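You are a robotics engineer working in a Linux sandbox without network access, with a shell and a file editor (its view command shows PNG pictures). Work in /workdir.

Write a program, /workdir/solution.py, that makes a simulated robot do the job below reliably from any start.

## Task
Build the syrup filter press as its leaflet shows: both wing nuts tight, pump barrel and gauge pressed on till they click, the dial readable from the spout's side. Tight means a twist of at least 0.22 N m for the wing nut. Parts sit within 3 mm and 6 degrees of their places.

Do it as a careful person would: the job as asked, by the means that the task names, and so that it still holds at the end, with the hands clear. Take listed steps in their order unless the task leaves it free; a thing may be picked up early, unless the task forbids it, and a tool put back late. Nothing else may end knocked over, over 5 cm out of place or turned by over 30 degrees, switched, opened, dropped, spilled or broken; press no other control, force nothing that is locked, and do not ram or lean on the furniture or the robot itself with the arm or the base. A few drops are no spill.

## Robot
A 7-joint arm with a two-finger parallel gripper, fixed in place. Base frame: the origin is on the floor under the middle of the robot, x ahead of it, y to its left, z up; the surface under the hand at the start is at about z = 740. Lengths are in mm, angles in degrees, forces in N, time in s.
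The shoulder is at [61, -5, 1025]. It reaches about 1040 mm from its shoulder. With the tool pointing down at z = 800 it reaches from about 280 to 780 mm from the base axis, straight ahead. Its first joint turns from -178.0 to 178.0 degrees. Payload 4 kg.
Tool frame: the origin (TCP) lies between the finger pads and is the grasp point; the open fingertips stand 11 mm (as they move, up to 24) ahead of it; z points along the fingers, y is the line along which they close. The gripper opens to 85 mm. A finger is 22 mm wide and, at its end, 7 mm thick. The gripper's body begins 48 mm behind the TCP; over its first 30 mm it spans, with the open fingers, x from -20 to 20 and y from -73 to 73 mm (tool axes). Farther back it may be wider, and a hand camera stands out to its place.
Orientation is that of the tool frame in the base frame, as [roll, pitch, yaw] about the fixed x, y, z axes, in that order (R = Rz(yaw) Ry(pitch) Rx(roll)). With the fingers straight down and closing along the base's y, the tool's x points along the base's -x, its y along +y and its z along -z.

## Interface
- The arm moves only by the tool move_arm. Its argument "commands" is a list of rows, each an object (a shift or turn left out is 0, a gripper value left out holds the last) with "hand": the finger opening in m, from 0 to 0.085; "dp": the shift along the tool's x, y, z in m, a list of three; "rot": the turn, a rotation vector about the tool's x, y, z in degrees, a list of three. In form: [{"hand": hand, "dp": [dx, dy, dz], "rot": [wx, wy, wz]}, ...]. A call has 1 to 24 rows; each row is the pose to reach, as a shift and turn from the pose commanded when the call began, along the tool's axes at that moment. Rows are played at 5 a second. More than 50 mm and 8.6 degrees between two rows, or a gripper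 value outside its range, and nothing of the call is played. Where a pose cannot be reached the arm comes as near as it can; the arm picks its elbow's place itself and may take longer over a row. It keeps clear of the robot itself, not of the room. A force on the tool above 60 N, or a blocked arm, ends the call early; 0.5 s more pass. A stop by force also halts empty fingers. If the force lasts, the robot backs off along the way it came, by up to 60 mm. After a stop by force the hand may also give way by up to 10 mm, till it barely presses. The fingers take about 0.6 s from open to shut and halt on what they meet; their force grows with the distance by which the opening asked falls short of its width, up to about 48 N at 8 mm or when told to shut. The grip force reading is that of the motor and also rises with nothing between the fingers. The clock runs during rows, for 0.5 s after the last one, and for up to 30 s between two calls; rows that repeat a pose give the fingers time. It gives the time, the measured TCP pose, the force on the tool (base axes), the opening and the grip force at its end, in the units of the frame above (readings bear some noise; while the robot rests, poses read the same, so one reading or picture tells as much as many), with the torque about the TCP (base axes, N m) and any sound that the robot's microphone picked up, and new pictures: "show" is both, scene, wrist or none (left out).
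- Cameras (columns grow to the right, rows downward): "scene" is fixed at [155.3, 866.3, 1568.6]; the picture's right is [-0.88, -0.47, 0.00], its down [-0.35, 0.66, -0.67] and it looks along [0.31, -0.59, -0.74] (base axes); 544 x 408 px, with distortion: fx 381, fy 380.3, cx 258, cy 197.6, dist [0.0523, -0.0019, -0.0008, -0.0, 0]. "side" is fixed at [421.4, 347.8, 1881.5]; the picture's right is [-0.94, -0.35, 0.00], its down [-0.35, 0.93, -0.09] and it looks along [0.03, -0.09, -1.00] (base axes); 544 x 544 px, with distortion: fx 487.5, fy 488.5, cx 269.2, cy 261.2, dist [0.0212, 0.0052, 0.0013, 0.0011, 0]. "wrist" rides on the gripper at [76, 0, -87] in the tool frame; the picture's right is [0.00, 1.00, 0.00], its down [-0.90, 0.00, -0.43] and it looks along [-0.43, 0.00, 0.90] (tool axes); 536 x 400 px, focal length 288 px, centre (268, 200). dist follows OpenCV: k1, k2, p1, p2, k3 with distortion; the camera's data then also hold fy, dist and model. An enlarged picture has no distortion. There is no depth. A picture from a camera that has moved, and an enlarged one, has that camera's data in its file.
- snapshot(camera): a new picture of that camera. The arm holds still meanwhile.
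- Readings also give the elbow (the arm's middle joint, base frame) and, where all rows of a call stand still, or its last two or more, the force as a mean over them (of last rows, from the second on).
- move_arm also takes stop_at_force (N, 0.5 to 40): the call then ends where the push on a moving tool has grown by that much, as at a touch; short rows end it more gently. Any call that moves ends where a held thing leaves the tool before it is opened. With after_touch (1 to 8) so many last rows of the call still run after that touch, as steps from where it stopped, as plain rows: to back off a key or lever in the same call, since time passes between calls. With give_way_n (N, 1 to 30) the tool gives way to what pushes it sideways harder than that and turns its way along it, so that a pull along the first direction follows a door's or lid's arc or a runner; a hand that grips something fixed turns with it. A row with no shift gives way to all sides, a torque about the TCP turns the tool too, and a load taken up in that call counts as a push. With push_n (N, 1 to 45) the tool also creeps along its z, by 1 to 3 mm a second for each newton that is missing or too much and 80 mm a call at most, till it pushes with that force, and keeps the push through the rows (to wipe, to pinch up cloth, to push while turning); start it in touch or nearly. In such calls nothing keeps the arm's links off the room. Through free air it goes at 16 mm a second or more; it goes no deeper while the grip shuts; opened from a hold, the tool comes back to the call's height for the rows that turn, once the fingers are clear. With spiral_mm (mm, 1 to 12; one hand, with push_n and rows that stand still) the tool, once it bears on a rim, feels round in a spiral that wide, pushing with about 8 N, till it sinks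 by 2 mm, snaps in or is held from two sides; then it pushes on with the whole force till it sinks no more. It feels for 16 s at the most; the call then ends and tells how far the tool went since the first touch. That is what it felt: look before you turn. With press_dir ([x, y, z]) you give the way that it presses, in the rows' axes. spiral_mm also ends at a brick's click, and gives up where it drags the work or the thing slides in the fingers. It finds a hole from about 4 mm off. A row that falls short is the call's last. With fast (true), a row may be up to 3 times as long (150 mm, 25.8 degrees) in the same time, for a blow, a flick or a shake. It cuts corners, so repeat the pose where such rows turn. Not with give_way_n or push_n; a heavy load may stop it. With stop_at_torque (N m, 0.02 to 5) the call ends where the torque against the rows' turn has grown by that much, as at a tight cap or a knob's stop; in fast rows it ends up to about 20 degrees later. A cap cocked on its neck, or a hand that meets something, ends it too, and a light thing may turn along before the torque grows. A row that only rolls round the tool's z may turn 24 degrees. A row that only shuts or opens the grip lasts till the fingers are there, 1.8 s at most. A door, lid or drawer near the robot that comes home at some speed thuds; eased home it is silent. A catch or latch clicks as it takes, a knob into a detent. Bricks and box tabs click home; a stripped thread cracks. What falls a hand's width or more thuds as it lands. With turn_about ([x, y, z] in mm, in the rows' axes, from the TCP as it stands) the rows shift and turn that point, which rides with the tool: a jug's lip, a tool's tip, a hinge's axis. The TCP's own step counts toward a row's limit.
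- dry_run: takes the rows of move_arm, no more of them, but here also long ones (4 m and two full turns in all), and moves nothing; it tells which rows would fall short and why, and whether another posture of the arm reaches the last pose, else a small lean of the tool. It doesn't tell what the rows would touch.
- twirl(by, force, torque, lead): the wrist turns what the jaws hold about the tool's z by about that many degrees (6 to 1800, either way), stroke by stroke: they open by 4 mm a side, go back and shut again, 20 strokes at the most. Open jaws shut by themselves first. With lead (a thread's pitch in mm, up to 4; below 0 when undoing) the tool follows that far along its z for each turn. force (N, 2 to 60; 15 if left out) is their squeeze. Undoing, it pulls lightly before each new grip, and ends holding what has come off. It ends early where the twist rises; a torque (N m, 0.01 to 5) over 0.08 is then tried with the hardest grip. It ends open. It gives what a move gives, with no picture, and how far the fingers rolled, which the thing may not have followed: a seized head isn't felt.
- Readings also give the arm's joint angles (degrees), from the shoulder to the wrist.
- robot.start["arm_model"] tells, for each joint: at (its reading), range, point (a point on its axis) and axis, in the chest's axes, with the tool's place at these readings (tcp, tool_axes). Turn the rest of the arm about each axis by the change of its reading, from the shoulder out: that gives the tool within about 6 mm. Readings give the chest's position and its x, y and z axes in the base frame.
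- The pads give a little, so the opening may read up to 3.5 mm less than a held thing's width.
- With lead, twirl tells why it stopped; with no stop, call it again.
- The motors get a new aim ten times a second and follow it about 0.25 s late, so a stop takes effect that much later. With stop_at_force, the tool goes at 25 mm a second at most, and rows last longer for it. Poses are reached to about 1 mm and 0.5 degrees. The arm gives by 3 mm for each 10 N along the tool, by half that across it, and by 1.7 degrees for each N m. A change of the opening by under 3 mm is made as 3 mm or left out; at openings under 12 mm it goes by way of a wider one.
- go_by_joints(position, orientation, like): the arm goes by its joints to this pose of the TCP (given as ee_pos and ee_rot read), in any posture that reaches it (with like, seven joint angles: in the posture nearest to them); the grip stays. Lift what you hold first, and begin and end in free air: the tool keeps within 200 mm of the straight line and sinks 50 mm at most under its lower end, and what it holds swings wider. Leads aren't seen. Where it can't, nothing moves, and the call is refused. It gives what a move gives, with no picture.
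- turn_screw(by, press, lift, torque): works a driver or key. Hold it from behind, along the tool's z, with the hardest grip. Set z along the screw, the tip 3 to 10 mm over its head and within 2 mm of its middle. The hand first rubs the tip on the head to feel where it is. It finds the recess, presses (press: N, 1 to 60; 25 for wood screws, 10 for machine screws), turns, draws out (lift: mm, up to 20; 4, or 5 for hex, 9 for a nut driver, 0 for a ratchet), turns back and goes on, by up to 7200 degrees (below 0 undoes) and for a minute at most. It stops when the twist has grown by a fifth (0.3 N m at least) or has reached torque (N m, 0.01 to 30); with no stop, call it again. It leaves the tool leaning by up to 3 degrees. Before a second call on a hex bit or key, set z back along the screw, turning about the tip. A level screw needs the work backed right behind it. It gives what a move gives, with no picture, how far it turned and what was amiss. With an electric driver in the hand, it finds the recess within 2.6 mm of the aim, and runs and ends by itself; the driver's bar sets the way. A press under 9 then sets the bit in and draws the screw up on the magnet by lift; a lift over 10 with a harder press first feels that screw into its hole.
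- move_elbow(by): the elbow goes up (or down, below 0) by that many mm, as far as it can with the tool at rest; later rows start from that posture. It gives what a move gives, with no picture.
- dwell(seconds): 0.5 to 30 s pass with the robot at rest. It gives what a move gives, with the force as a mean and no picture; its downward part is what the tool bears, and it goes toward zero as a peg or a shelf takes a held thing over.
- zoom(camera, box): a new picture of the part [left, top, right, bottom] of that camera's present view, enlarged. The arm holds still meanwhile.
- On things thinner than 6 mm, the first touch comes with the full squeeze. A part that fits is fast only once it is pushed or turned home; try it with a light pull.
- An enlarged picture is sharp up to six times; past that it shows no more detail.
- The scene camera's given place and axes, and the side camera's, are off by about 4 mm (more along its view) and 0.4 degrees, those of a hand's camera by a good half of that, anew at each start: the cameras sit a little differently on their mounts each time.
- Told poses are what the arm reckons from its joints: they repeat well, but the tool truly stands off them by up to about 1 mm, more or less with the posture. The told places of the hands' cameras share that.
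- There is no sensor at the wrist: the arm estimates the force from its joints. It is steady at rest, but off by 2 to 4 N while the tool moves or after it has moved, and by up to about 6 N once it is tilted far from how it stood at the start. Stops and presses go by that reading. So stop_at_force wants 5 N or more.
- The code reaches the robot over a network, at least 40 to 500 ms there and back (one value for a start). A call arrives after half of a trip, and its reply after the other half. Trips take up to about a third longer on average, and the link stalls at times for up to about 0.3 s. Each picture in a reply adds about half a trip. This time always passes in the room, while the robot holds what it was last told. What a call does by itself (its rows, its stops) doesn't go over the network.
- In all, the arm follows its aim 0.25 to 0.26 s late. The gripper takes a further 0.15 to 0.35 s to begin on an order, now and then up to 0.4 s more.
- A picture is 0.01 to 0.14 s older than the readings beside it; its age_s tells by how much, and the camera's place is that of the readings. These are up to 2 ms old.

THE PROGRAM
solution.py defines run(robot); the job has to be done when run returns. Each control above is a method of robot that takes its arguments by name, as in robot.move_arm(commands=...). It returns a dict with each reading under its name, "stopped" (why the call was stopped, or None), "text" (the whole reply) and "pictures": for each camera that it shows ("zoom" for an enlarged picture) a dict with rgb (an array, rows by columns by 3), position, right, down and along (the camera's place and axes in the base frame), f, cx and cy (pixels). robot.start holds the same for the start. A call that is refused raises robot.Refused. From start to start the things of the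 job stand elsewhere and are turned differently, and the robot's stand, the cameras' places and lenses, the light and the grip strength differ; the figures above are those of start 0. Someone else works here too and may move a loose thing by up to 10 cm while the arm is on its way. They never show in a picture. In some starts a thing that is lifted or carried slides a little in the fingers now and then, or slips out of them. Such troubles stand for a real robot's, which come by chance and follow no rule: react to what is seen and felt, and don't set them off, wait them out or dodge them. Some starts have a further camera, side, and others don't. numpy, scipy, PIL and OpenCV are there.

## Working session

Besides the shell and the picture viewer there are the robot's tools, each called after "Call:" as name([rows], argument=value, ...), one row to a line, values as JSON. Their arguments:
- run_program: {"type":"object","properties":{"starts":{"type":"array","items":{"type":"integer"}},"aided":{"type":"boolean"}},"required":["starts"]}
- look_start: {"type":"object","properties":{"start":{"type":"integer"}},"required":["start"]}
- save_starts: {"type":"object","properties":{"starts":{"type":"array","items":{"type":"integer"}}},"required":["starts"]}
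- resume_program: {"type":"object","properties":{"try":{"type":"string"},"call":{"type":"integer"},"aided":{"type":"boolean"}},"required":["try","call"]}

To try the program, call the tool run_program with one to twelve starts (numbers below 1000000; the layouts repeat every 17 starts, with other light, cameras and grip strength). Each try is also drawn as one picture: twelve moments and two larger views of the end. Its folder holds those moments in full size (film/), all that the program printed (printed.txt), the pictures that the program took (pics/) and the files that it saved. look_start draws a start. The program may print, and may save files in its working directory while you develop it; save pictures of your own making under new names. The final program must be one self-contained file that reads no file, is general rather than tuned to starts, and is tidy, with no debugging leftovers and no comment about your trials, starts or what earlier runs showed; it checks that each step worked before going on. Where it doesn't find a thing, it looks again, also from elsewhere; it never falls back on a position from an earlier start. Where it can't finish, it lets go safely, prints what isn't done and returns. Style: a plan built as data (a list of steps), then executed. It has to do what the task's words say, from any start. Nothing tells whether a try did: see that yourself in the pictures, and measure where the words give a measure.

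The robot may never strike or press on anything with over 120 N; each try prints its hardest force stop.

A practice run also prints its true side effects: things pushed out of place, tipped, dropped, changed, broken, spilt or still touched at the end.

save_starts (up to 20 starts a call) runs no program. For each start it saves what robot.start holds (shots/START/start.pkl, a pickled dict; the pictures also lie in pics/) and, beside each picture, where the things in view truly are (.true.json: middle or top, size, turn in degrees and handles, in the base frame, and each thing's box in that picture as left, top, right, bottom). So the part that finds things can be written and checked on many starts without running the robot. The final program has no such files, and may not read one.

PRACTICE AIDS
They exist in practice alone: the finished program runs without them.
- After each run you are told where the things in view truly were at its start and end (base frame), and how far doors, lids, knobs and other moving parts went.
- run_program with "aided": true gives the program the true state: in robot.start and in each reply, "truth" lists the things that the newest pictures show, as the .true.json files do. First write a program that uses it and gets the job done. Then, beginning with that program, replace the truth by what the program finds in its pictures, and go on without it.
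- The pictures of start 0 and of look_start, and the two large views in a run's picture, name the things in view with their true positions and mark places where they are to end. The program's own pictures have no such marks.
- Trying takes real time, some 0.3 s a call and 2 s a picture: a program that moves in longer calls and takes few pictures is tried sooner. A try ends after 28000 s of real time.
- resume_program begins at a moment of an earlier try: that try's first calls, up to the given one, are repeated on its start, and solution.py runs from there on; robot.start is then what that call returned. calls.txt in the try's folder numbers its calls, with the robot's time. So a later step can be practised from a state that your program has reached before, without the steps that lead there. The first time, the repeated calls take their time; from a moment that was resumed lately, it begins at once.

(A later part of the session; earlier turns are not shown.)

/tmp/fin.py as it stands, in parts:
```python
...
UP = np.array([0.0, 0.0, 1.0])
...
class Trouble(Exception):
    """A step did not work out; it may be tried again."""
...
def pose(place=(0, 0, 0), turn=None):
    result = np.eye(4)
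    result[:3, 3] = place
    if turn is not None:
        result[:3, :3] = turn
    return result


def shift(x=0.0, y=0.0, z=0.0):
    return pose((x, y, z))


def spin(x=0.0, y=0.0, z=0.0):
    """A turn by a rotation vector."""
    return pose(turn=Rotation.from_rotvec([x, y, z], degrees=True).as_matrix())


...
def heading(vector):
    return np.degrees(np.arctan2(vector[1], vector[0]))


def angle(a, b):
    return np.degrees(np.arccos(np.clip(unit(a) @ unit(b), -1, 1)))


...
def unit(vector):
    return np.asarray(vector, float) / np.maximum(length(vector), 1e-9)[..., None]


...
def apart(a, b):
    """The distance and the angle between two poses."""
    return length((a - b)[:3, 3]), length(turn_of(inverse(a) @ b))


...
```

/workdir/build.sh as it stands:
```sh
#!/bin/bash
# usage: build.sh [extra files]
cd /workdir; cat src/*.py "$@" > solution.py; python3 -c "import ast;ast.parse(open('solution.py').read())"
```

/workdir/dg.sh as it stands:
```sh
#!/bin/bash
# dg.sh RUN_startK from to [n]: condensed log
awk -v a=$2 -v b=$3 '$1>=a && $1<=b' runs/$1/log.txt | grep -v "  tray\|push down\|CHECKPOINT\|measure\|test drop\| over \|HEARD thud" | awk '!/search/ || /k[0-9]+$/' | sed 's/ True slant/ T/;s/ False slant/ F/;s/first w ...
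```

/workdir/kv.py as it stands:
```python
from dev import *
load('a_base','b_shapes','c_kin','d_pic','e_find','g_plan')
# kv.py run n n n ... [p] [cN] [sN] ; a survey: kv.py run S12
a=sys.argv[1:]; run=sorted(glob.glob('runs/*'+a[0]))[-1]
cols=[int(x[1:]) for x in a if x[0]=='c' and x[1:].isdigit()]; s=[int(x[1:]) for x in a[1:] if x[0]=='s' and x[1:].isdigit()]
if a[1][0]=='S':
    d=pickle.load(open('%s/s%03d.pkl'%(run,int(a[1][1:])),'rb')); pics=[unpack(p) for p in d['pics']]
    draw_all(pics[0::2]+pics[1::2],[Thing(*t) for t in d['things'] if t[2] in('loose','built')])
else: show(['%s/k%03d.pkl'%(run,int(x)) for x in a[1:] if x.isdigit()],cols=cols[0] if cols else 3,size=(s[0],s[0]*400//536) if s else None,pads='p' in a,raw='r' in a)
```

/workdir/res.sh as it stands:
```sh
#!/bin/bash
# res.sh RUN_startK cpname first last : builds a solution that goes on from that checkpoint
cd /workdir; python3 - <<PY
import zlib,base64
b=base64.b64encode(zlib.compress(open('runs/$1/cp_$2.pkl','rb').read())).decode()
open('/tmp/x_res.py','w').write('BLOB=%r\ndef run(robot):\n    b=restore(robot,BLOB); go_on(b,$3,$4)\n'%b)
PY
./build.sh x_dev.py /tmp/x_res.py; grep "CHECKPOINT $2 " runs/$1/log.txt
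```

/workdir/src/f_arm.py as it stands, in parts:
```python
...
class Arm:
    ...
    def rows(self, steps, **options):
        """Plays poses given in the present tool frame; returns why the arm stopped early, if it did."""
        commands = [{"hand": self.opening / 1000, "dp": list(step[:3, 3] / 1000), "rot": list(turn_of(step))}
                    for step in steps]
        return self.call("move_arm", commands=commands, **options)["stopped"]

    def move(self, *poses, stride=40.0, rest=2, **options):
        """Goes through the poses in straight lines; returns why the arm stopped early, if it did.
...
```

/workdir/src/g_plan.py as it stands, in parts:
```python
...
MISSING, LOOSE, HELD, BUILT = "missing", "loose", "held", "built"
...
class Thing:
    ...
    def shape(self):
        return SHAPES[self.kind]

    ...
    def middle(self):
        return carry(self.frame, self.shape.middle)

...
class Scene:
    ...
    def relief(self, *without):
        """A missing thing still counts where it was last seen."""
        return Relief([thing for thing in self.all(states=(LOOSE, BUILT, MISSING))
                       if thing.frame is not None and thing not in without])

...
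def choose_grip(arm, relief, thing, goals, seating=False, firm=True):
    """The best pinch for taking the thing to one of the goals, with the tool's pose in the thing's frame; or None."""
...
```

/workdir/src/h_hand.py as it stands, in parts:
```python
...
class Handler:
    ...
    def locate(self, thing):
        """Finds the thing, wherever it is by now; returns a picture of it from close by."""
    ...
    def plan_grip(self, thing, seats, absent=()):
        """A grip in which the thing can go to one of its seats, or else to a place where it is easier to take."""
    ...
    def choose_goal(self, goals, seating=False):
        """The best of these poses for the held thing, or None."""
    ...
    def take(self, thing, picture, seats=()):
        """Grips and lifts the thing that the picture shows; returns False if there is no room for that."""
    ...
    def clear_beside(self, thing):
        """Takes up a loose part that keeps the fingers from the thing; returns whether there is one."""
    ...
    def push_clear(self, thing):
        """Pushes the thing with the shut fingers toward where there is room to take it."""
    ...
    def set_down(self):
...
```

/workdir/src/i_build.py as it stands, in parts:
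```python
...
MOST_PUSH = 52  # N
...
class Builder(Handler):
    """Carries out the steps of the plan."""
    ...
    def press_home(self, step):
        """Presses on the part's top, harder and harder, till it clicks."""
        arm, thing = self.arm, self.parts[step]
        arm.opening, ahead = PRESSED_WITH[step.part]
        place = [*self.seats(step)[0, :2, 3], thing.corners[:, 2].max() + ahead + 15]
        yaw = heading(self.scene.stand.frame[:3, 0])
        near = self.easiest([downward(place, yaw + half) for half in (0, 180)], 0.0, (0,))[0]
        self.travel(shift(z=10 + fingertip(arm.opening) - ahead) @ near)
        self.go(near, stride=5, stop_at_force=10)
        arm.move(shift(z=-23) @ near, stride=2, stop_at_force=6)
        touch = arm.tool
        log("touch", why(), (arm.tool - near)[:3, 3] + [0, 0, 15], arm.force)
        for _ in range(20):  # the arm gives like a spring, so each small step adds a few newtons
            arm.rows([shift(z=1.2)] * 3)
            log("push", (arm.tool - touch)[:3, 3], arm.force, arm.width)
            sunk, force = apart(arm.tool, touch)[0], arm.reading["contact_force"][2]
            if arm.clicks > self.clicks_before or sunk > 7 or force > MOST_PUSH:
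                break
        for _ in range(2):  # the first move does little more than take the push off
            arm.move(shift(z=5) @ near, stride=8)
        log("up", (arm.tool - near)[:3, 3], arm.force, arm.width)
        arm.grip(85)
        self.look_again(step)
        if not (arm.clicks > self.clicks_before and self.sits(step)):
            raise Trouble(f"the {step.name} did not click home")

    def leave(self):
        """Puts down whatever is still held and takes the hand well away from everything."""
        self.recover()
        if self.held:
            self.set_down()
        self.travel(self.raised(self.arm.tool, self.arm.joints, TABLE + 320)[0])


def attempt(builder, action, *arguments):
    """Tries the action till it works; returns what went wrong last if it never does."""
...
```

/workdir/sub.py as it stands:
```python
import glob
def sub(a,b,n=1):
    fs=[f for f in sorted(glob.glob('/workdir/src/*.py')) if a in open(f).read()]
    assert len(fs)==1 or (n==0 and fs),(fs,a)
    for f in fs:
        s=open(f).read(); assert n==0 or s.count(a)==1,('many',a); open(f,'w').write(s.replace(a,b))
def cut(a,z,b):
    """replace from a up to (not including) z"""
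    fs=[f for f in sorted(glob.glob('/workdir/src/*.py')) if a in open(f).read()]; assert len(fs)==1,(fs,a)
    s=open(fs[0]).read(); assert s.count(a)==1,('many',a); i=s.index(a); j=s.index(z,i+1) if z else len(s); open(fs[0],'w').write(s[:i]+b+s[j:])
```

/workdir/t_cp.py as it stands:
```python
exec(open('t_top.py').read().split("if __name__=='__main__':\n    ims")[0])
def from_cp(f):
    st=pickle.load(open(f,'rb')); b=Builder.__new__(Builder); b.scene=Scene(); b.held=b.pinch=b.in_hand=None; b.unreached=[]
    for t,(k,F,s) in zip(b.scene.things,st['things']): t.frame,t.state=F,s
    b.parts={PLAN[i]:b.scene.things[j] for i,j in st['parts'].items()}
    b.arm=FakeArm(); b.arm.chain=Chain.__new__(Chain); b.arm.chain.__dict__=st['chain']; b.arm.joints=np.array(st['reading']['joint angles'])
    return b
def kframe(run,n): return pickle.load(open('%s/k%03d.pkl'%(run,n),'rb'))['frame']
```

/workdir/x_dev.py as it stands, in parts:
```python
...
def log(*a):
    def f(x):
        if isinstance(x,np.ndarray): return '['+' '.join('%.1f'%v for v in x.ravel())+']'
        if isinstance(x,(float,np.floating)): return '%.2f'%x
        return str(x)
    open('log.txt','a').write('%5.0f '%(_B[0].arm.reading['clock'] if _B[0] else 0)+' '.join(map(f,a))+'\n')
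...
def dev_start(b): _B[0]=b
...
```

```bash
cd /workdir && python3 - <<'E'
import sys; sys.path.insert(0,'/workdir')
from sub import *
cut("""        for _ in range(20):  # the arm gives like""","""            arm.move(shift(z=5) @ near, stride=8)""","""        for depth in np.arange(1.5, 46, 1.5):  # the arm gives like a spring, so each step adds a few newtons
            arm.rows([shift(z=1.5)] * 3)
            log("push", depth, (arm.tool - touch)[:3, 3], arm.force, arm.width)
            sunk, force = apart(arm.tool, touch)[0], arm.reading["contact_force"][2]
            if arm.clicks > self.clicks_before or sunk > 7 or force > MOST_PUSH:
                break
        arm.rows([shift(z=-share * depth) for share in (0.25, 0.5, 0.75, 1)])
        for _ in range(2):  # the arm may stop as the fingers leave the part
""")
E
./build.sh x_dev.py; tail -25 runs/027_start92/log.txt | cut -c1-110; cat > /tmp/t34.py <<'E'
import os,sys; os.chdir('/workdir'); sys.path.insert(0,'/workdir')
exec(open('t_cp.py').read())
b=from_cp('runs/027_start92/cp_t3.pkl')
t=[t for t in b.scene.things if t.kind=='barrel'][0]; print(t.middle,t.tilt,t.state,t.frame[:3,2],b.arm.chain.foot)
mid=t.middle.copy()
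for r in (930,900,870,840):
  out=[]
  for yaw in (0,30,60,90,120,150,180):
    P=mid.copy(); P[:2]=unit(mid[:2])*r; P[2]=757
    t.frame=pose(P)@spin(z=heading(P)+yaw)@spin(y=90)@pose(-t.shape.middle); t.state=LOOSE
    g=b.plan_grip(t,())
    out.append('%d:%s'%(yaw,'-' if g is None else '%d/%d'%(g[0].width,angle((t.frame@g[1])[:3,2],-UP))))
  print(r,*out,flush=True)
E
export OMP_NUM_THREADS=1; timeout 550 python3 /tmp/t34.py
```

```text
 1717 CHECKPOINT t4 call 805 cpu 374
 1717 TROUBLE the arm cannot get there
 1722 CHECKPOINT t5 call 807 cpu 374
 1722 TROUBLE the arm cannot get there
 1726 CHECKPOINT t6 call 809 cpu 374
 1726 TROUBLE the arm cannot get there
 1730 CHECKPOINT t7 call 811 cpu 375
 1730 TROUBLE the arm cannot get there
 1733 CHECKPOINT t8 call 813 cpu 375
 1733 TROUBLE the arm cannot get there
 1736 CHECKPOINT t9 call 815 cpu 375
 1736 TROUBLE the arm cannot get there
 1740 CHECKPOINT t10 call 817 cpu 375
 1740 TROUBLE the arm cannot get there
 1743 CHECKPOINT t11 call 819 cpu 375
 1743 TROUBLE the arm cannot get there
 1746 CHECKPOINT t12 call 821 cpu 375
 1746 TROUBLE the arm cannot get there
 1749 CHECKPOINT t13 call 823 cpu 375
 1749 TROUBLE the arm cannot get there
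 1752 CHECKPOINT t14 call 825 cpu 376
 1752 TROUBLE the arm cannot get there
 1755 CHECKPOINT t15 call 827 cpu 376
 1755 TROUBLE the arm cannot get there
 1758 CHECKPOINT t16 call 829 cpu 376
[846.01 391.82 753.92] 90.11035345231842 loose [ 0.31 -0.95 -0.  ] [60.    0.11  0.  ]
930 0:33/39 30:33/39 60:78/39 90:78/29 120:78/39 150:33/39 180:33/29
900 0:33/29 30:33/35 60:78/29 90:78/29 120:33/41 150:33/29 180:33/29
870 0:33/29 30:33/29 60:78/29 90:78/19 120:33/31 150:33/29 180:33/29
840 0:33/19 30:33/19 60:78/19 90:78/19 120:33/39 150:33/29 180:33/29
```

```bash
cd /workdir && grep -E "CHECKPOINT (11|t1|t2|t3) |TROUBLE" runs/027_start92/log.txt | head -8 | cut -c1-120; ./res.sh 027_start92 t3 11 13
```

```text
  502 TROUBLE the arm was stopped: stopped in row 3: the held thing left the tool; the commanded pose is now the measure
  507 CHECKPOINT t1 call 322 cpu 176
 1525 CHECKPOINT 11 call 728 cpu 277
 1568 TROUBLE the arm was stopped: stopped in row 3: the held thing left the tool; the commanded pose is now the measure
 1573 CHECKPOINT t2 call 752 cpu 288
 1694 TROUBLE the arm cannot get there
 1713 CHECKPOINT t3 call 803 cpu 374
 1713 TROUBLE the arm cannot get there
 1713 CHECKPOINT t3 call 803 cpu 374
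```

Call:
resume_program(try="027_start92", call=803)

```text
start 92: the program ran to its end; ended at 2086 s after 263 calls; force stops 0; side effects: none; picture: runs/036_start92/film.png
truly, at the start (base frame, mm): filter press stand middle [279.0, 462.0, 809.0], turned -35.0 degrees; filter pad middle [-49.0, 725.0, 760.0], turned 45.0 degrees; open frame middle [339.0, 276.0, 764.0], turned 51.0 degrees; filter pad middle [13.0, 663.0, 760.0], turned 45.0 degrees; waffle plate middle [475.0, 164.0, 764.0], turned 51.0 degrees; filter pad middle [76.0, 600.0, 760.0], turned 45.0 degrees; open frame middle [606.0, 145.0, 760.0], turned -141.0 degrees; filter pad middle [138.0, 538.0, 760.0], turned 45.0 degrees; head plate middle [407.0, 220.0, 771.0], turned 51.0 degrees; pump plunger middle [545.0, 291.0, 798.0], turned -141.0 degrees; wing nut middle [171.0, 761.0, 750.0], turned -140.0 degrees; wing nut middle [148.0, 678.0, 755.0], turned 118.0 degrees; pump barrel middle [568.0, 405.0, 756.0], turned -171.0 degrees; pressure gauge middle [434.0, 366.0, 760.0], turned -39.0 degrees; press plate tray middle [467.0, 225.0, 750.0], turned -39.0 degrees; filter press leaflet middle [429.0, 670.0, 873.0], turned -44.0 degrees
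truly, at the end (base frame, mm): filter press stand middle [279.0, 462.0, 809.0], turned -35.0 degrees; filter pad middle [279.0, 463.0, 843.0], turned -35.0 degrees; open frame middle [279.0, 463.0, 835.0], turned 145.0 degrees; filter pad middle [278.0, 463.0, 792.0], turned -35.0 degrees; waffle plate middle [280.0, 463.0, 818.0], turned 145.0 degrees; filter pad middle [279.0, 463.0, 826.0], turned -35.0 degrees; open frame middle [280.0, 463.0, 801.0], turned -35.0 degrees; filter pad middle [278.0, 462.0, 809.0], turned -35.0 degrees; head plate middle [279.0, 464.0, 859.0], turned -35.0 degrees; pump plunger middle [261.0, 476.0, 931.0], turned -84.0 degrees; wing nut middle [-22.0, 672.0, 772.0], turned 15.0 degrees; wing nut middle [-25.0, 674.0, 757.0], turned -22.0 degrees; pump barrel middle [262.0, 476.0, 902.0], turned 129.0 degrees; pressure gauge middle [298.0, 450.0, 876.0], turned -34.0 degrees; filter press leaflet middle [427.0, 673.0, 873.0], turned -44.0 degrees; filter pad tray middle [74.0, 661.0, 749.0], turned -45.0 degrees
```

```bash
cd /workdir && ls runs | tail -3 && ./dg.sh 036_start92 0 3000 70; echo; head -c 1500 runs/036_start92/printed.txt; echo; grep -E "nut|twirl|key|CHECKPOINT" runs/027_start92/log.txt | awk '$1>600 && $1<1530' | grep -v "measure\|held" | cut -c1-120 | head -60
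```

```text
034_start99
035_start95
036_start92
 1645 ===== pump barrel
 1652   gone barrel 0.04 [846.0 391.8 753.9]
 1657 search barrel 0.00 [865.7 437.9 760.1] 45.31 k1 k2
 1678 search barrel 0.00 [833.9 429.4 754.7] 90.09 k3 k4
 1703 search barrel 0.00 [834.0 428.7 754.1] 90.33 k5 k6
 1738 stock s7 []
 1766 search barrel 0.32 [534.3 380.9 755.0] 89.62 k8 k9
 1778 grip barrel 33 T 0.00 [-0.6 11.3 45.1]
 1786 at grip None [0.3 0.1 0.6] [-0.3 0.4 0.8] room 4.01
 1788 gripped 32.80 35.60 [0.5 0.8 -1.0]
 1789 held barrel 0.51 [-0.4 -0.1 -0.2] [0.1 -0.6 0.2] k12
 1799 held barrel 0.46 [0.2 0.0 -0.1] [-0.0 0.1 0.0] k13
 1804 down TOUCH [0.4 0.5 -1.1] [-0.9 -0.4 1.3] slant 0.90
 1812 search barrel 0.31 [504.0 314.6 762.3] 89.92 k14 k15
 1820 grip barrel 33 T 20.00 [0.2 10.6 63.9]
 1828 at grip None [0.5 -0.4 2.3] [-0.4 -0.5 -0.2] room 2.42
 1829 gripped 32.80 29.00 [-1.5 -2.5 2.7]
 1831 held barrel 0.53 [-0.1 -0.5 -0.1] [-0.2 0.2 -0.2] k18
 1860 search barrel 0.36 [481.6 179.4 764.2] 87.50 k19 k20
 1867 search barrel 0.29 [481.9 178.5 762.6] 90.60 k21 k22
 1874 grip barrel 33 T 22.86 [4.4 16.7 66.2]
 1882 at grip None [0.4 -0.5 1.6] [0.5 -1.5 0.7] room 1.41
 1884 gripped 32.00 35.30 [0.3 0.4 4.3]
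 1885 held barrel 0.50 [0.1 2.0 0.3] [-0.1 0.8 -0.4] k25
 1897 held barrel 0.66 [-0.3 -0.0 0.2] [0.0 -0.1 0.1] k26
 1902 down TOUCH [0.3 0.4 -0.8] [2.1 2.3 -0.2] slant 69.71
 1914 search barrel 0.53 [485.2 158.0 746.5] 0.07 k27 k28
 1921 grip barrel 33 T 0.03 [-0.0 -0.0 69.3]
 1929 at grip None [0.2 -0.2 -0.3] [0.4 0.3 0.1] room 45.73
 1930 gripped 32.80 28.90 [-0.3 0.4 -0.8]
 1932 held barrel 0.62 [0.2 0.1 0.5] [0.0 0.3 0.0] k31
 1945 search barrel 0.56 [488.6 158.3 746.0] 0.11 k32 k33
 1952 grip barrel 33 T 0.06 [-0.0 0.0 69.3]
 1960 at grip None [0.3 0.1 -0.1] [-0.1 -0.5 0.0] room 45.62
 1962 gripped 32.00 35.30 [-0.2 -0.9 -0.6]
 1964 held barrel 0.62 [-0.1 -0.2 0.3] [0.2 0.3 -0.0] k36
 1980 held barrel 0.58 [0.2 -0.1 -0.0] [0.1 0.1 -0.1] k39
 1986 slide None [-0.4 0.1 3.5] [-2.0 -2.2 10.0]
 1994 search barrel 0.69 [262.5 475.1 866.9] 1.04 k40 k41
 2011 touch TOUCH [0.6 0.4 3.3] [-0.6 0.0 1.4]
 2012 push 1.50 [-0.4 -0.4 0.0] [0.6 0.8 3.6] 85.00
 2013 push 3.00 [-0.3 -0.1 -0.1] [1.8 1.2 4.5] 85.00
 2014 push 4.50 [-0.2 -0.1 -0.2] [1.5 0.7 8.0] 85.00
 2016 push 6.00 [-0.1 0.0 -0.3] [0.3 0.2 9.7] 85.00
 2017 push 7.50 [-0.3 0.0 -0.7] [1.2 -0.7 10.7] 85.00
 2018 push 9.00 [-0.4 0.2 -1.0] [1.2 -0.8 12.5] 85.00
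 2019 push 10.50 [-0.4 0.3 -1.8] [0.9 -1.7 15.6] 85.00
 2020    HEARD snap
 2020 push 12.00 [-0.2 0.3 -5.3] [0.1 -1.0 12.8] 85.00
 2025 up [0.4 -0.5 5.1] [1.2 -0.2 -2.1] 85.00
 2029 ===== plunger
 2036 search plunger 0.51 [544.8 290.8 747.5] 0.08 k44 k45
 2041 grip plunger 30 T 0.09 [-0.0 0.0 99.6]
 2048 at grip None [0.2 0.2 0.1] [-1.2 -1.6 1.5] room 63.31
 2050 gripped 29.60 35.30 [-0.8 -0.8 0.3]
 2052 held plunger 0.63 [0.4 0.3 0.8] [-0.0 0.1 0.3] k48
 2062 held plunger 0.63 [0.2 0.0 0.2] [-0.0 0.2 0.1] k51
 2072 slide None [0.4 0.2 -0.6] [-0.3 -1.0 2.5]
 2079 search plunger 0.63 [261.7 475.5 879.2] 0.08 k52 k53


  604 grip nut 23 False slant 0.00 [-6.3 16.9 11.2]
  632 search nut 0.60 [11.0 649.2 754.4] 90.49 k87 k88
  632 sits first wing nut [-322.8 225.0 -106.6] 90.49 90.49
  632 grip nut 38 True slant 10.00 [-4.6 15.2 19.6]
  643 grip nut 38 True slant 10.00 [-5.1 15.1 19.5]
  684   gone nut 0.38 [-3.0 678.0 757.4]
  684 search nut 0.67 [-9.2 672.9 742.3] 1.43
  687 search nut 0.70 [-9.7 674.1 745.3] 0.53 k93 k94
  687 sits first wing nut [-343.5 249.8 -115.7] 0.53 0.53
  687 grip nut 38 True slant 0.26 [0.0 -0.1 28.8]
  696 grip nut 38 True slant 0.05 [0.0 -0.2 28.8]
  732 search nut 0.73 [333.2 424.6 869.2] 0.77 k100 k101
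  732 sits first wing nut [-0.1 -0.2 8.2] 0.77 0.77
  820 twirl None 1000.00 -175.40 55.60
  824 sits first wing nut [0.4 -0.0 3.4] 0.64 0.64
  916 twirl None 1030.00 -139.40 55.60
  920 sits first wing nut [0.3 0.4 -0.0] 0.61 0.61
  957 twirl the grip shut on nothing 115.00 -39.10 16.90
  961 sits first wing nut [-0.0 -0.0 0.0] 0.66 0.66
  961 CHECKPOINT 9 call 489 cpu 229
  961 ===== second wing nut
  970 search nut 0.71 [180.1 752.8 748.8] 90.14 k108 k109
  970 sits second wing nut [-44.8 252.6 -112.2] 90.14 90.14
  970 push nut [-0.7 0.7 0.0] 30 from [183.1 739.6 779.3] slant 30.00
 1010 search nut 0.61 [167.8 775.2 748.9] 88.36 k110 k111
 1010 sits second wing nut [-57.1 275.0 -112.1] 88.36 88.36
 1010 grip nut 11 False slant 30.00 [19.0 20.1 6.2]
 1020 grip nut 11 False slant 30.00 [19.0 20.1 5.5]
 1052 search nut 0.57 [34.2 616.8 754.7] 90.57 k116 k117
 1052 sits second wing nut [-190.7 116.6 -106.3] 90.57 90.57
 1052 grip nut 38 True slant 10.00 [-4.0 15.5 19.5]
 1065 grip nut 38 True slant 10.00 [-4.3 15.8 19.3]
 1107   gone nut 0.45 [-4.3 678.0 756.3]
 1107 search nut 0.68 [-10.7 676.0 742.1] 1.58
 1111 search nut 0.64 [-11.5 677.6 746.1] 0.96 k122 k123
 1111 sits second wing nut [-236.4 177.3 -114.9] 0.96 0.96
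 1111 grip nut 38 True slant 0.96 [-0.0 -0.0 28.8]
 1121 grip nut 38 True slant 0.16 [0.0 -0.1 28.8]
 1156 search nut 0.72 [225.2 499.3 868.6] 0.79 k129 k130
 1156 sits second wing nut [0.2 -0.3 7.6] 0.79 0.79
 1231 twirl None 960.00 -175.60 55.60
 1235 sits second wing nut [0.2 0.2 4.4] 0.72 0.72
 1317 twirl None 900.00 -175.20 55.60
 1321 sits second wing nut [0.1 0.3 0.6] 1.18 1.18
 1371 twirl the grip shut on nothing 295.00 -74.50 16.90
 1375 sits second wing nut [-0.1 0.1 -0.5] 1.07 1.07
 1405 key 61 [0.0 0.4 -0.7 -1.2 1.2 3.7 3.4 -0.2 -0.2 -0.3 1.4 5.2 4.6]
 1410 sits first wing nut [-0.1 0.2 -0.6] 0.76 0.76
 1445 key 58 [0.0 -1.0 -0.3 -0.7 -0.3 -0.2 0.1 3.4 0.4 0.7 4.7 5.4]
 1449 sits second wing nut [0.1 -0.0 -0.7] 0.65 0.65
 1449 CHECKPOINT 10 call 672 cpu 268
 1525 CHECKPOINT 11 call 728 cpu 277
```

View /workdir/runs/036_start92/film.png

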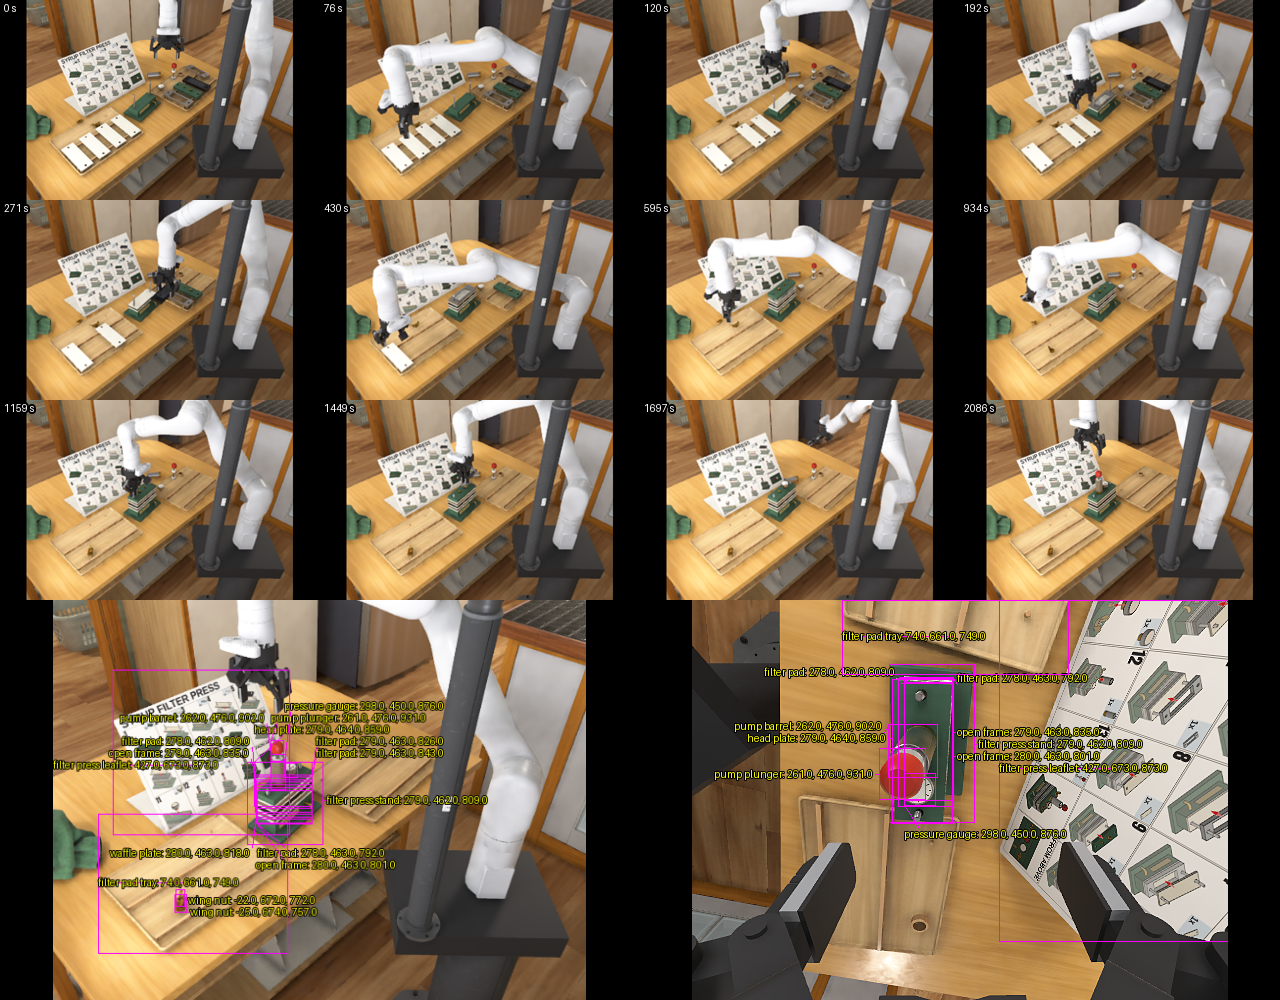

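```bash
cd /workdir && ls runs/027_start92 | grep -v "^[ks][0-9]\|^cp_"; export OMP_NUM_THREADS=1; grep -E "measure nut" runs/027_start92/log.txt | tail -2 | cut -c1-100; python3 kv.py 027_start92 $(grep -E "measure nut" runs/027_start92/log.txt | tail -2 | sed 's/.* k//') r; cat x_drop.py | head -40
cat > x_far.py <<'E'

def run(robot):
    b = Builder(robot); dev_start(b)
    attempt(b, b.prepare)
    t = [t for t in b.scene.things if t.kind == "barrel"][0]
    def fetch():
        for _ in range(4):
            if b.held: return
            pic = b.locate(t)
            if not (b.take(t, pic) or b.clear_beside(t)): b.push_clear(t)
        raise Trouble("no hold")
    for yaw in (80, 0, 135):
        def away():
            fetch()
            P = np.array([838., 385, 757.2])
            goals = np.array([pose(P) @ spin(z=heading(P) + yaw + d + h) @ spin(y=90) @ pose(-t.shape.middle) @ spin(z=r)
                              for d in (0, 15, -15, 30, -30) for h in (0, 180) for r in range(0, 360, 15)])
            goal = b.choose_goal(goals)
            if goal is None: log("no far goal"); b.set_down(); return
            b.resting_place = lambda: goal
            try: b.set_down()
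            finally: del b.resting_place
        log("===== away", yaw); log(attempt(b, away), t.middle)
        b.leave()
        t.frame, t.state = shift(-250, -60) @ t.frame, MISSING
        def back():
            fetch(); b.set_down()
        log("===== back", yaw); log(attempt(b, back), t.middle, t.tilt)
    attempt(b, b.leave)
E
./build.sh x_dev.py x_far.py
```

```text
calls.txt
film
film.png
log.txt
pics
printed.txt
solution.py
 1410 measure nut 0.68 [-0.1 0.2 -0.7] [-1.2 -1.4 157.9] k138
 1449 measure nut 0.54 [0.3 -0.1 -0.2] [-1.4 -1.8 161.0] k140
_plain=Arm.call
_D=dict(rnd=None,count={},n=0)
def _dropping(self,control,**a):
    b=_B[0]
    if b and b.held and control in('move_arm','go_by_joints') and 'push_n' not in a and self.width>self.opening+3:
        if _D['rnd'] is None: _D['rnd']=np.random.default_rng(int(abs(self.joints).sum()*1000))
        rnd=_D['rnd']; secs=7 if control=='go_by_joints' else len(a['commands'])/5
        low=carry(self.tool@b.in_hand,b.held.shape.corners)[:,2].min()
        if 'stop_at_force' in a: secs*=.3
        if _D['count'].get(id(b.held),0)<(2 if b.held.kind!='nut' else 1) and rnd.random()<secs/11:
            _D['count'][id(b.held)]=_D['count'].get(id(b.held),0)+1; _D['n']+=1
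            wide=min(85,self.width+7)/1000; shut=self.opening/1000
            if control=='go_by_joints':
                q=self.joints+(np.array(a['like'])-self.joints)*rnd.uniform(.1,1); T=self.chain.forward(q)[0][0]
                try: _plain(self,control,position=list(T[:3,3]),orientation=list(Rotation.from_matrix(T[:3,:3]).as_euler('xyz',degrees=True)),like=list(q))
                except self.robot.Refused: pass
                _plain(self,'move_arm',commands=[dict(hand=wide)])
            else:
                k=rnd.integers(len(a['commands'])); rows=[dict(r,hand=wide) if i>=k else r for i,r in enumerate(a['commands'][:k+3])]
                _plain(self,control,**dict(a,commands=rows)); _plain(self,'move_arm',commands=[dict(hand=wide)])
            log('DROP',_D['n'],b.held.kind,carry(self.tool@b.in_hand,b.held.shape.middle))
            _plain(self,'move_arm',commands=[dict(hand=wide)]*4)
            r=_plain(self,'move_arm',commands=[dict(hand=shut)]); return dict(r,stopped='test drop')
    return _plain(self,control,**a)
Arm.call=_dropping
for _s in PLAN:
    if _s.part=='nut': _s.finish=()
```

View /workdir/v/m.png

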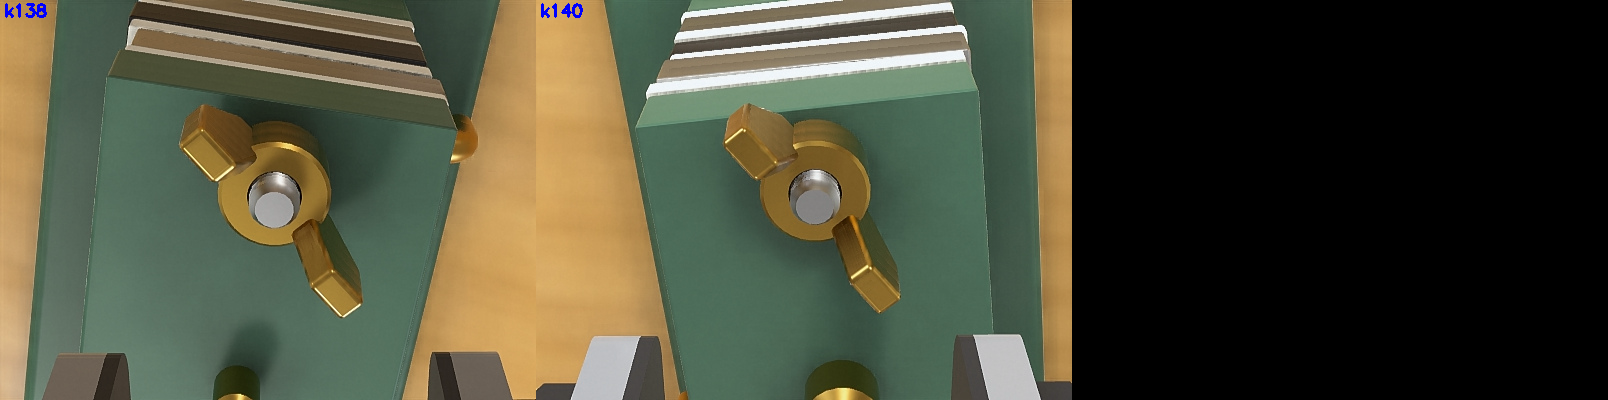

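Call:
run_program(starts=[92,75])

```text
start 92: the program ran to its end; ended at 648 s after 335 calls; force stops 0; side effects: none; picture: runs/037_start92/film.png
truly, at the start (base frame, mm): filter press stand middle [279.0, 462.0, 809.0], turned -35.0 degrees; filter pad middle [-49.0, 725.0, 760.0], turned 45.0 degrees; open frame middle [339.0, 276.0, 764.0], turned 51.0 degrees; filter pad middle [13.0, 663.0, 760.0], turned 45.0 degrees; waffle plate middle [475.0, 164.0, 764.0], turned 51.0 degrees; filter pad middle [76.0, 600.0, 760.0], turned 45.0 degrees; open frame middle [606.0, 145.0, 760.0], turned -141.0 degrees; filter pad middle [138.0, 538.0, 760.0], turned 45.0 degrees; head plate middle [407.0, 220.0, 771.0], turned 51.0 degrees; pump plunger middle [545.0, 291.0, 798.0], turned -141.0 degrees; wing nut middle [171.0, 761.0, 750.0], turned -140.0 degrees; wing nut middle [148.0, 678.0, 755.0], turned 118.0 degrees; pump barrel middle [568.0, 405.0, 756.0], turned -171.0 degrees; pressure gauge middle [434.0, 366.0, 760.0], turned -39.0 degrees; press plate tray middle [467.0, 225.0, 750.0], turned -39.0 degrees; filter press leaflet middle [429.0, 670.0, 873.0], turned -44.0 degrees
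truly, at the end (base frame, mm): filter press stand middle [279.0, 462.0, 809.0], turned -35.0 degrees; filter pad middle [-49.0, 725.0, 760.0], turned 45.0 degrees; open frame middle [339.0, 276.0, 764.0], turned 51.0 degrees; filter pad middle [13.0, 663.0, 760.0], turned 45.0 degrees; waffle plate middle [475.0, 164.0, 764.0], turned 51.0 degrees; filter pad middle [76.0, 600.0, 760.0], turned 45.0 degrees; open frame middle [606.0, 145.0, 760.0], turned -141.0 degrees; filter pad middle [138.0, 538.0, 760.0], turned 45.0 degrees; head plate middle [407.0, 220.0, 771.0], turned 51.0 degrees; pump plunger middle [545.0, 291.0, 798.0], turned -141.0 degrees; wing nut middle [171.0, 761.0, 750.0], turned -140.0 degrees; wing nut middle [148.0, 678.0, 755.0], turned 118.0 degrees; pump barrel middle [250.0, 338.0, 780.0], turned 3.0 degrees; pressure gauge middle [434.0, 366.0, 760.0], turned -39.0 degrees; press plate tray middle [467.0, 225.0, 750.0], turned -39.0 degrees

start 75: the program ran to its end; ended at 659 s after 304 calls; force stops 0; side effects: none; picture: runs/037_start75/film.png
truly, at the start (base frame, mm): filter press stand middle [279.0, 462.0, 809.0], turned -35.0 degrees; filter pad middle [-49.0, 725.0, 760.0], turned 45.0 degrees; open frame middle [339.0, 276.0, 764.0], turned 51.0 degrees; filter pad middle [13.0, 663.0, 760.0], turned 45.0 degrees; waffle plate middle [475.0, 164.0, 764.0], turned 51.0 degrees; filter pad middle [76.0, 600.0, 760.0], turned 45.0 degrees; open frame middle [606.0, 145.0, 760.0], turned -141.0 degrees; filter pad middle [138.0, 538.0, 760.0], turned 45.0 degrees; head plate middle [407.0, 220.0, 771.0], turned 51.0 degrees; pump plunger middle [545.0, 291.0, 798.0], turned -141.0 degrees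; wing nut middle [171.0, 761.0, 750.0], turned -140.0 degrees; wing nut middle [148.0, 678.0, 755.0], turned 118.0 degrees; pump barrel middle [568.0, 405.0, 756.0], turned -171.0 degrees; pressure gauge middle [434.0, 366.0, 760.0], turned -39.0 degrees; press plate tray middle [467.0, 225.0, 750.0], turned -39.0 degrees
truly, at the end (base frame, mm): filter press stand middle [279.0, 462.0, 809.0], turned -35.0 degrees; filter pad middle [-49.0, 725.0, 760.0], turned 45.0 degrees; open frame middle [339.0, 276.0, 764.0], turned 51.0 degrees; filter pad middle [13.0, 663.0, 760.0], turned 45.0 degrees; waffle plate middle [475.0, 164.0, 764.0], turned 51.0 degrees; filter pad middle [76.0, 600.0, 760.0], turned 45.0 degrees; open frame middle [606.0, 145.0, 760.0], turned -141.0 degrees; filter pad middle [138.0, 538.0, 760.0], turned 45.0 degrees; head plate middle [407.0, 220.0, 771.0], turned 51.0 degrees; pump plunger middle [545.0, 291.0, 798.0], turned -141.0 degrees; wing nut middle [171.0, 761.0, 750.0], turned -140.0 degrees; wing nut middle [148.0, 678.0, 755.0], turned 118.0 degrees; pump barrel middle [199.0, 382.0, 780.0], turned 64.0 degrees; pressure gauge middle [434.0, 366.0, 760.0], turned -39.0 degrees; filter press leaflet middle [429.0, 669.0, 873.0], turned -44.0 degrees
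```

```bash
cd /workdir; for s in 92 75; do echo == $s; awk '$1>40' runs/037_start$s/log.txt | grep -E "=====|TROUBLE|None \[[0-9]{3}|grip barrel|down |stock|far|search barrel.*k[0-9]" | awk '/ grip barrel/{g=$0;next} {if(g)print g; g=""; print}' | cut -c1-105; done
```

```text
== 92
   66 search barrel 0.37 [574.1 364.7 755.2] 90.98 k2 k3
   82 grip barrel 33 True slant 0.00 [0.2 11.3 60.1]
   85 TROUBLE the barrel is not where it was
  108 search barrel 0.34 [624.8 302.9 754.5] 88.60 k6 k7
  117 search barrel 0.38 [625.3 303.1 755.6] 89.87 k8 k9
  129 grip barrel 33 True slant 20.00 [0.3 10.7 48.8]
  140 no far goal
  163 down TOUCH [0.0 -0.0 -0.2] [-1.4 -1.7 -0.3] slant 70.50
  166 None [616.0 344.9 779.1]
  175 ===== back 80
  189 search barrel 0.17 [615.4 343.7 742.5] 2.30 k14 k15
  208 search barrel 0.59 [615.3 345.5 740.4] 0.08 k16 k17
  216 grip barrel 33 True slant 0.19 [0.0 0.0 69.3]
  241 down TOUCH [-0.5 1.1 -0.7] [-0.2 0.2 0.6] slant 0.51
  244 None [487.5 314.9 784.6] 0.30
  244 ===== away 0
  248 search barrel 0.52 [488.0 315.0 746.0] 0.06 k22 k23
  261 grip barrel 33 True slant 0.02 [-0.0 -0.0 69.3]
  272 no far goal
  287 down TOUCH [-0.1 -0.2 -1.0] [0.2 -0.2 1.1] slant 0.40
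  290 None [583.9 407.8 778.3]
  298 ===== back 0
  306 search barrel 0.00 [335.3 346.1 737.7] 1.08 k28 k29
  326 search barrel 0.01 [334.9 351.8 741.5] 5.98 k30 k31
  347 search barrel 0.06 [165.9 472.2 815.7] 137.41 k32 k33
  378 stock s34 []
  401 search barrel 0.56 [584.4 407.9 740.2] 0.03 k35 k36
  410 grip barrel 33 True slant 0.01 [0.0 -0.0 69.3]
  437 down TOUCH [0.2 -0.1 -0.4] [1.0 -0.6 0.5] slant 0.32
  440 None [344.2 546.9 778.9] 0.03
  440 ===== away 135
  444 search barrel 0.53 [343.9 547.5 740.6] 0.04 k41 k42
  451 grip barrel 33 True slant 0.01 [-0.0 0.0 69.3]
  462 no far goal
  478 down TOUCH [-0.3 -0.3 -0.7] [0.3 -0.4 0.7] slant 0.14
  482 None [199.7 381.6 778.6]
  489 ===== back 135
  499 search barrel 0.04 [15.5 327.1 761.0] 45.07 k47 k48
  522 search barrel 0.00 [-114.5 409.5 814.1] 132.65 k49 k50
  547 search barrel 0.04 [15.9 326.8 760.5] 44.33 k51 k52
  582 stock s53 []
  607 search barrel 0.64 [199.9 382.1 740.1] 0.07 k54 k55
  616 grip barrel 33 True slant 0.13 [-0.0 0.0 69.3]
  637 down TOUCH [-0.5 0.3 -0.7] [1.1 -0.1 0.7] slant 0.71
  640 None [249.5 337.2 778.6] 0.15
== 75
   72 search barrel 0.38 [573.4 364.8 755.6] 90.17 k2 k3
   88 grip barrel 33 True slant 0.00 [0.2 11.3 60.1]
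  101 no far goal
  111 down TOUCH [-0.2 -0.5 -0.5] [0.4 0.7 -0.1] slant 0.10
  115 None [614.9 344.5 757.0]
  125 ===== back 80
  136 search barrel 0.07 [235.1 190.6 761.2] 50.10 k8 k9
  154 search barrel 0.04 [243.5 157.3 750.7] 38.94 k10 k11
  183 search barrel 0.04 [207.3 232.3 760.3] 44.77 k12 k13
  227 stock s14 []
  251 search barrel 0.35 [599.4 308.2 755.5] 88.67 k15 k16
  263 grip barrel 33 True slant 22.86 [2.6 17.0 51.2]
  295 down TOUCH [0.3 -0.5 -0.1] [2.2 3.6 0.1] slant 70.50
  298 None [614.2 343.6 779.2] 0.15
  298 ===== away 0
  309 search barrel 0.59 [613.0 344.8 740.6] 0.14 k21 k22
  317 grip barrel 33 True slant 0.14 [0.0 -0.0 69.3]
  330 no far goal
  345 down TOUCH [0.5 0.6 -0.6] [0.1 1.5 -0.1] slant 0.54
  348 None [487.4 311.5 784.7]
  356 ===== back 0
  369 search barrel 0.07 [172.2 248.1 758.2] 44.36 k27 k28
  395 search barrel 0.06 [245.3 177.6 762.1] 50.82 k29 k30
  421 search barrel 0.06 [172.5 248.3 759.2] 43.07 k31 k32
  464 stock s33 []
  486 search barrel 0.55 [487.8 312.2 747.0] 0.19 k34 k35
  501 grip barrel 33 True slant 0.12 [-0.0 0.0 69.3]
  528 down TOUCH [0.7 0.6 -0.5] [-0.2 0.2 1.1] slant 0.32
  532 None [582.6 405.6 778.8] 0.17
  532 ===== away 135
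  536 search barrel 0.61 [582.8 405.6 740.8] 0.15 k40 k41
  545 grip barrel 33 True slant 0.12 [0.0 -0.0 69.3]
  558 no far goal
  574 down TOUCH [0.0 0.5 -0.4] [-0.1 0.8 1.5] slant 0.32
  578 None [330.1 556.4 778.8]
  586 ===== back 135
  599 search barrel 0.39 [331.1 556.1 739.6] 1.62 k46 k47
  610 search barrel 0.62 [329.8 556.8 739.9] 0.17 k48 k49
  618 grip barrel 33 True slant 0.11 [0.0 0.0 69.3]
  647 down TOUCH [0.2 0.6 -0.4] [0.8 1.5 2.5] slant 0.14
  650 None [198.2 380.5 778.9] 0.15
```

```bash
cd /workdir && cat > x_far.py <<'E'

def run(robot):
    b = Builder(robot); dev_start(b)
    attempt(b, b.prepare)
    t = [t for t in b.scene.things if t.kind == "barrel"][0]
    def fetch():
        for _ in range(4):
            if b.held: return
            pic = b.locate(t)
            if not (b.take(t, pic) or b.clear_beside(t)): b.push_clear(t)
        raise Trouble("no hold")
    for yaw in (80, 0, 135) if int(b.arm.mount[0, 3] * 100) % 2 else (30, 105, 160):
        P = np.array([838., 385, 757.2])
        goals = np.array([pose(P) @ spin(z=heading(P) + yaw + d + h) @ spin(y=90) @ pose(-t.shape.middle) @ spin(z=r)
                          for d in (0, 20, -20) for h in (0, 180) for r in range(0, 360, 10)])
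        def away():
            b.plan_grip = lambda thing, seats, absent=(): (choose_grip(b.arm, b.scene.relief(thing), thing, goals, firm=False)
                                                           or Builder.plan_grip(b, thing, seats, absent))
            try: fetch()
            finally: del b.plan_grip
            goal = b.choose_goal(goals)
            if goal is None: log("no far goal"); b.set_down(); return
            b.resting_place = lambda: goal
            try: b.set_down()
            finally: del b.resting_place
        log("===== away", yaw); log(attempt(b, away), t.middle)
        b.leave()
        t.frame, t.state = shift(-150, -40) @ t.frame, MISSING
        def back():
            fetch(); b.set_down()
        log("===== back", yaw); log(attempt(b, back), t.middle, t.tilt)
    attempt(b, b.leave)
E
./build.sh x_dev.py x_far.py
```

```text
(no output)
```

Call:
run_program(starts=[92,75])

```text
start 92: the program ran to its end; ended at 13936 s after 6222 calls; force stops 0; side effects: fp barrel on the floor; picture: runs/038_start92/film.png
truly, at the start (base frame, mm): filter press stand middle [279.0, 462.0, 809.0], turned -35.0 degrees; filter pad middle [-49.0, 725.0, 760.0], turned 45.0 degrees; open frame middle [339.0, 276.0, 764.0], turned 51.0 degrees; filter pad middle [13.0, 663.0, 760.0], turned 45.0 degrees; waffle plate middle [475.0, 164.0, 764.0], turned 51.0 degrees; filter pad middle [76.0, 600.0, 760.0], turned 45.0 degrees; open frame middle [606.0, 145.0, 760.0], turned -141.0 degrees; filter pad middle [138.0, 538.0, 760.0], turned 45.0 degrees; head plate middle [407.0, 220.0, 771.0], turned 51.0 degrees; pump plunger middle [545.0, 291.0, 798.0], turned -141.0 degrees; wing nut middle [171.0, 761.0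, 750.0], turned -140.0 degrees; wing nut middle [148.0, 678.0, 755.0], turned 118.0 degrees; pump barrel middle [568.0, 405.0, 756.0], turned -171.0 degrees; pressure gauge middle [434.0, 366.0, 760.0], turned -39.0 degrees; press plate tray middle [467.0, 225.0, 750.0], turned -39.0 degrees; filter press leaflet middle [429.0, 670.0, 873.0], turned -44.0 degrees
truly, at the end (base frame, mm): filter press stand middle [279.0, 462.0, 809.0], turned -35.0 degrees; filter pad middle [-49.0, 725.0, 760.0], turned 45.0 degrees; open frame middle [339.0, 276.0, 764.0], turned 51.0 degrees; filter pad middle [13.0, 663.0, 760.0], turned 45.0 degrees; waffle plate middle [475.0, 164.0, 764.0], turned 51.0 degrees; filter pad middle [76.0, 600.0, 760.0], turned 45.0 degrees; open frame middle [606.0, 145.0, 760.0], turned -141.0 degrees; filter pad middle [138.0, 538.0, 760.0], turned 45.0 degrees; head plate middle [407.0, 220.0, 771.0], turned 51.0 degrees; pump plunger middle [545.0, 291.0, 798.0], turned -141.0 degrees; wing nut middle [171.0, 761.0, 750.0], turned -140.0 degrees; wing nut middle [148.0, 678.0, 755.0], turned 118.0 degrees; pump barrel middle [1139.0, 490.0, 17.0], turned 138.0 degrees; pressure gauge middle [434.0, 366.0, 760.0], turned -39.0 degrees

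start 75: the program ran to its end; ended at 453 s after 217 calls; force stops 0; side effects: none; picture: runs/038_start75/film.png
truly, at the start (base frame, mm): filter press stand middle [279.0, 462.0, 809.0], turned -35.0 degrees; filter pad middle [-49.0, 725.0, 760.0], turned 45.0 degrees; open frame middle [339.0, 276.0, 764.0], turned 51.0 degrees; filter pad middle [13.0, 663.0, 760.0], turned 45.0 degrees; waffle plate middle [475.0, 164.0, 764.0], turned 51.0 degrees; filter pad middle [76.0, 600.0, 760.0], turned 45.0 degrees; open frame middle [606.0, 145.0, 760.0], turned -141.0 degrees; filter pad middle [138.0, 538.0, 760.0], turned 45.0 degrees; head plate middle [407.0, 220.0, 771.0], turned 51.0 degrees; pump plunger middle [545.0, 291.0, 798.0], turned -141.0 degrees; wing nut middle [171.0, 761.0, 750.0], turned -140.0 degrees; wing nut middle [148.0, 678.0, 755.0], turned 118.0 degrees; pump barrel middle [568.0, 405.0, 756.0], turned -171.0 degrees; pressure gauge middle [434.0, 366.0, 760.0], turned -39.0 degrees; press plate tray middle [467.0, 225.0, 750.0], turned -39.0 degrees
truly, at the end (base frame, mm): filter press stand middle [279.0, 462.0, 809.0], turned -35.0 degrees; filter pad middle [-49.0, 725.0, 760.0], turned 45.0 degrees; open frame middle [339.0, 276.0, 764.0], turned 51.0 degrees; filter pad middle [13.0, 663.0, 760.0], turned 45.0 degrees; waffle plate middle [475.0, 164.0, 764.0], turned 51.0 degrees; filter pad middle [76.0, 600.0, 760.0], turned 45.0 degrees; open frame middle [606.0, 145.0, 760.0], turned -141.0 degrees; filter pad middle [138.0, 538.0, 760.0], turned 45.0 degrees; head plate middle [407.0, 220.0, 771.0], turned 51.0 degrees; pump plunger middle [545.0, 291.0, 798.0], turned -141.0 degrees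; wing nut middle [171.0, 761.0, 750.0], turned -140.0 degrees; wing nut middle [148.0, 678.0, 755.0], turned 118.0 degrees; pump barrel middle [615.0, 344.0, 780.0], turned 177.0 degrees; pressure gauge middle [434.0, 366.0, 760.0], turned -39.0 degrees; press plate tray middle [467.0, 225.0, 750.0], turned -39.0 degrees
```

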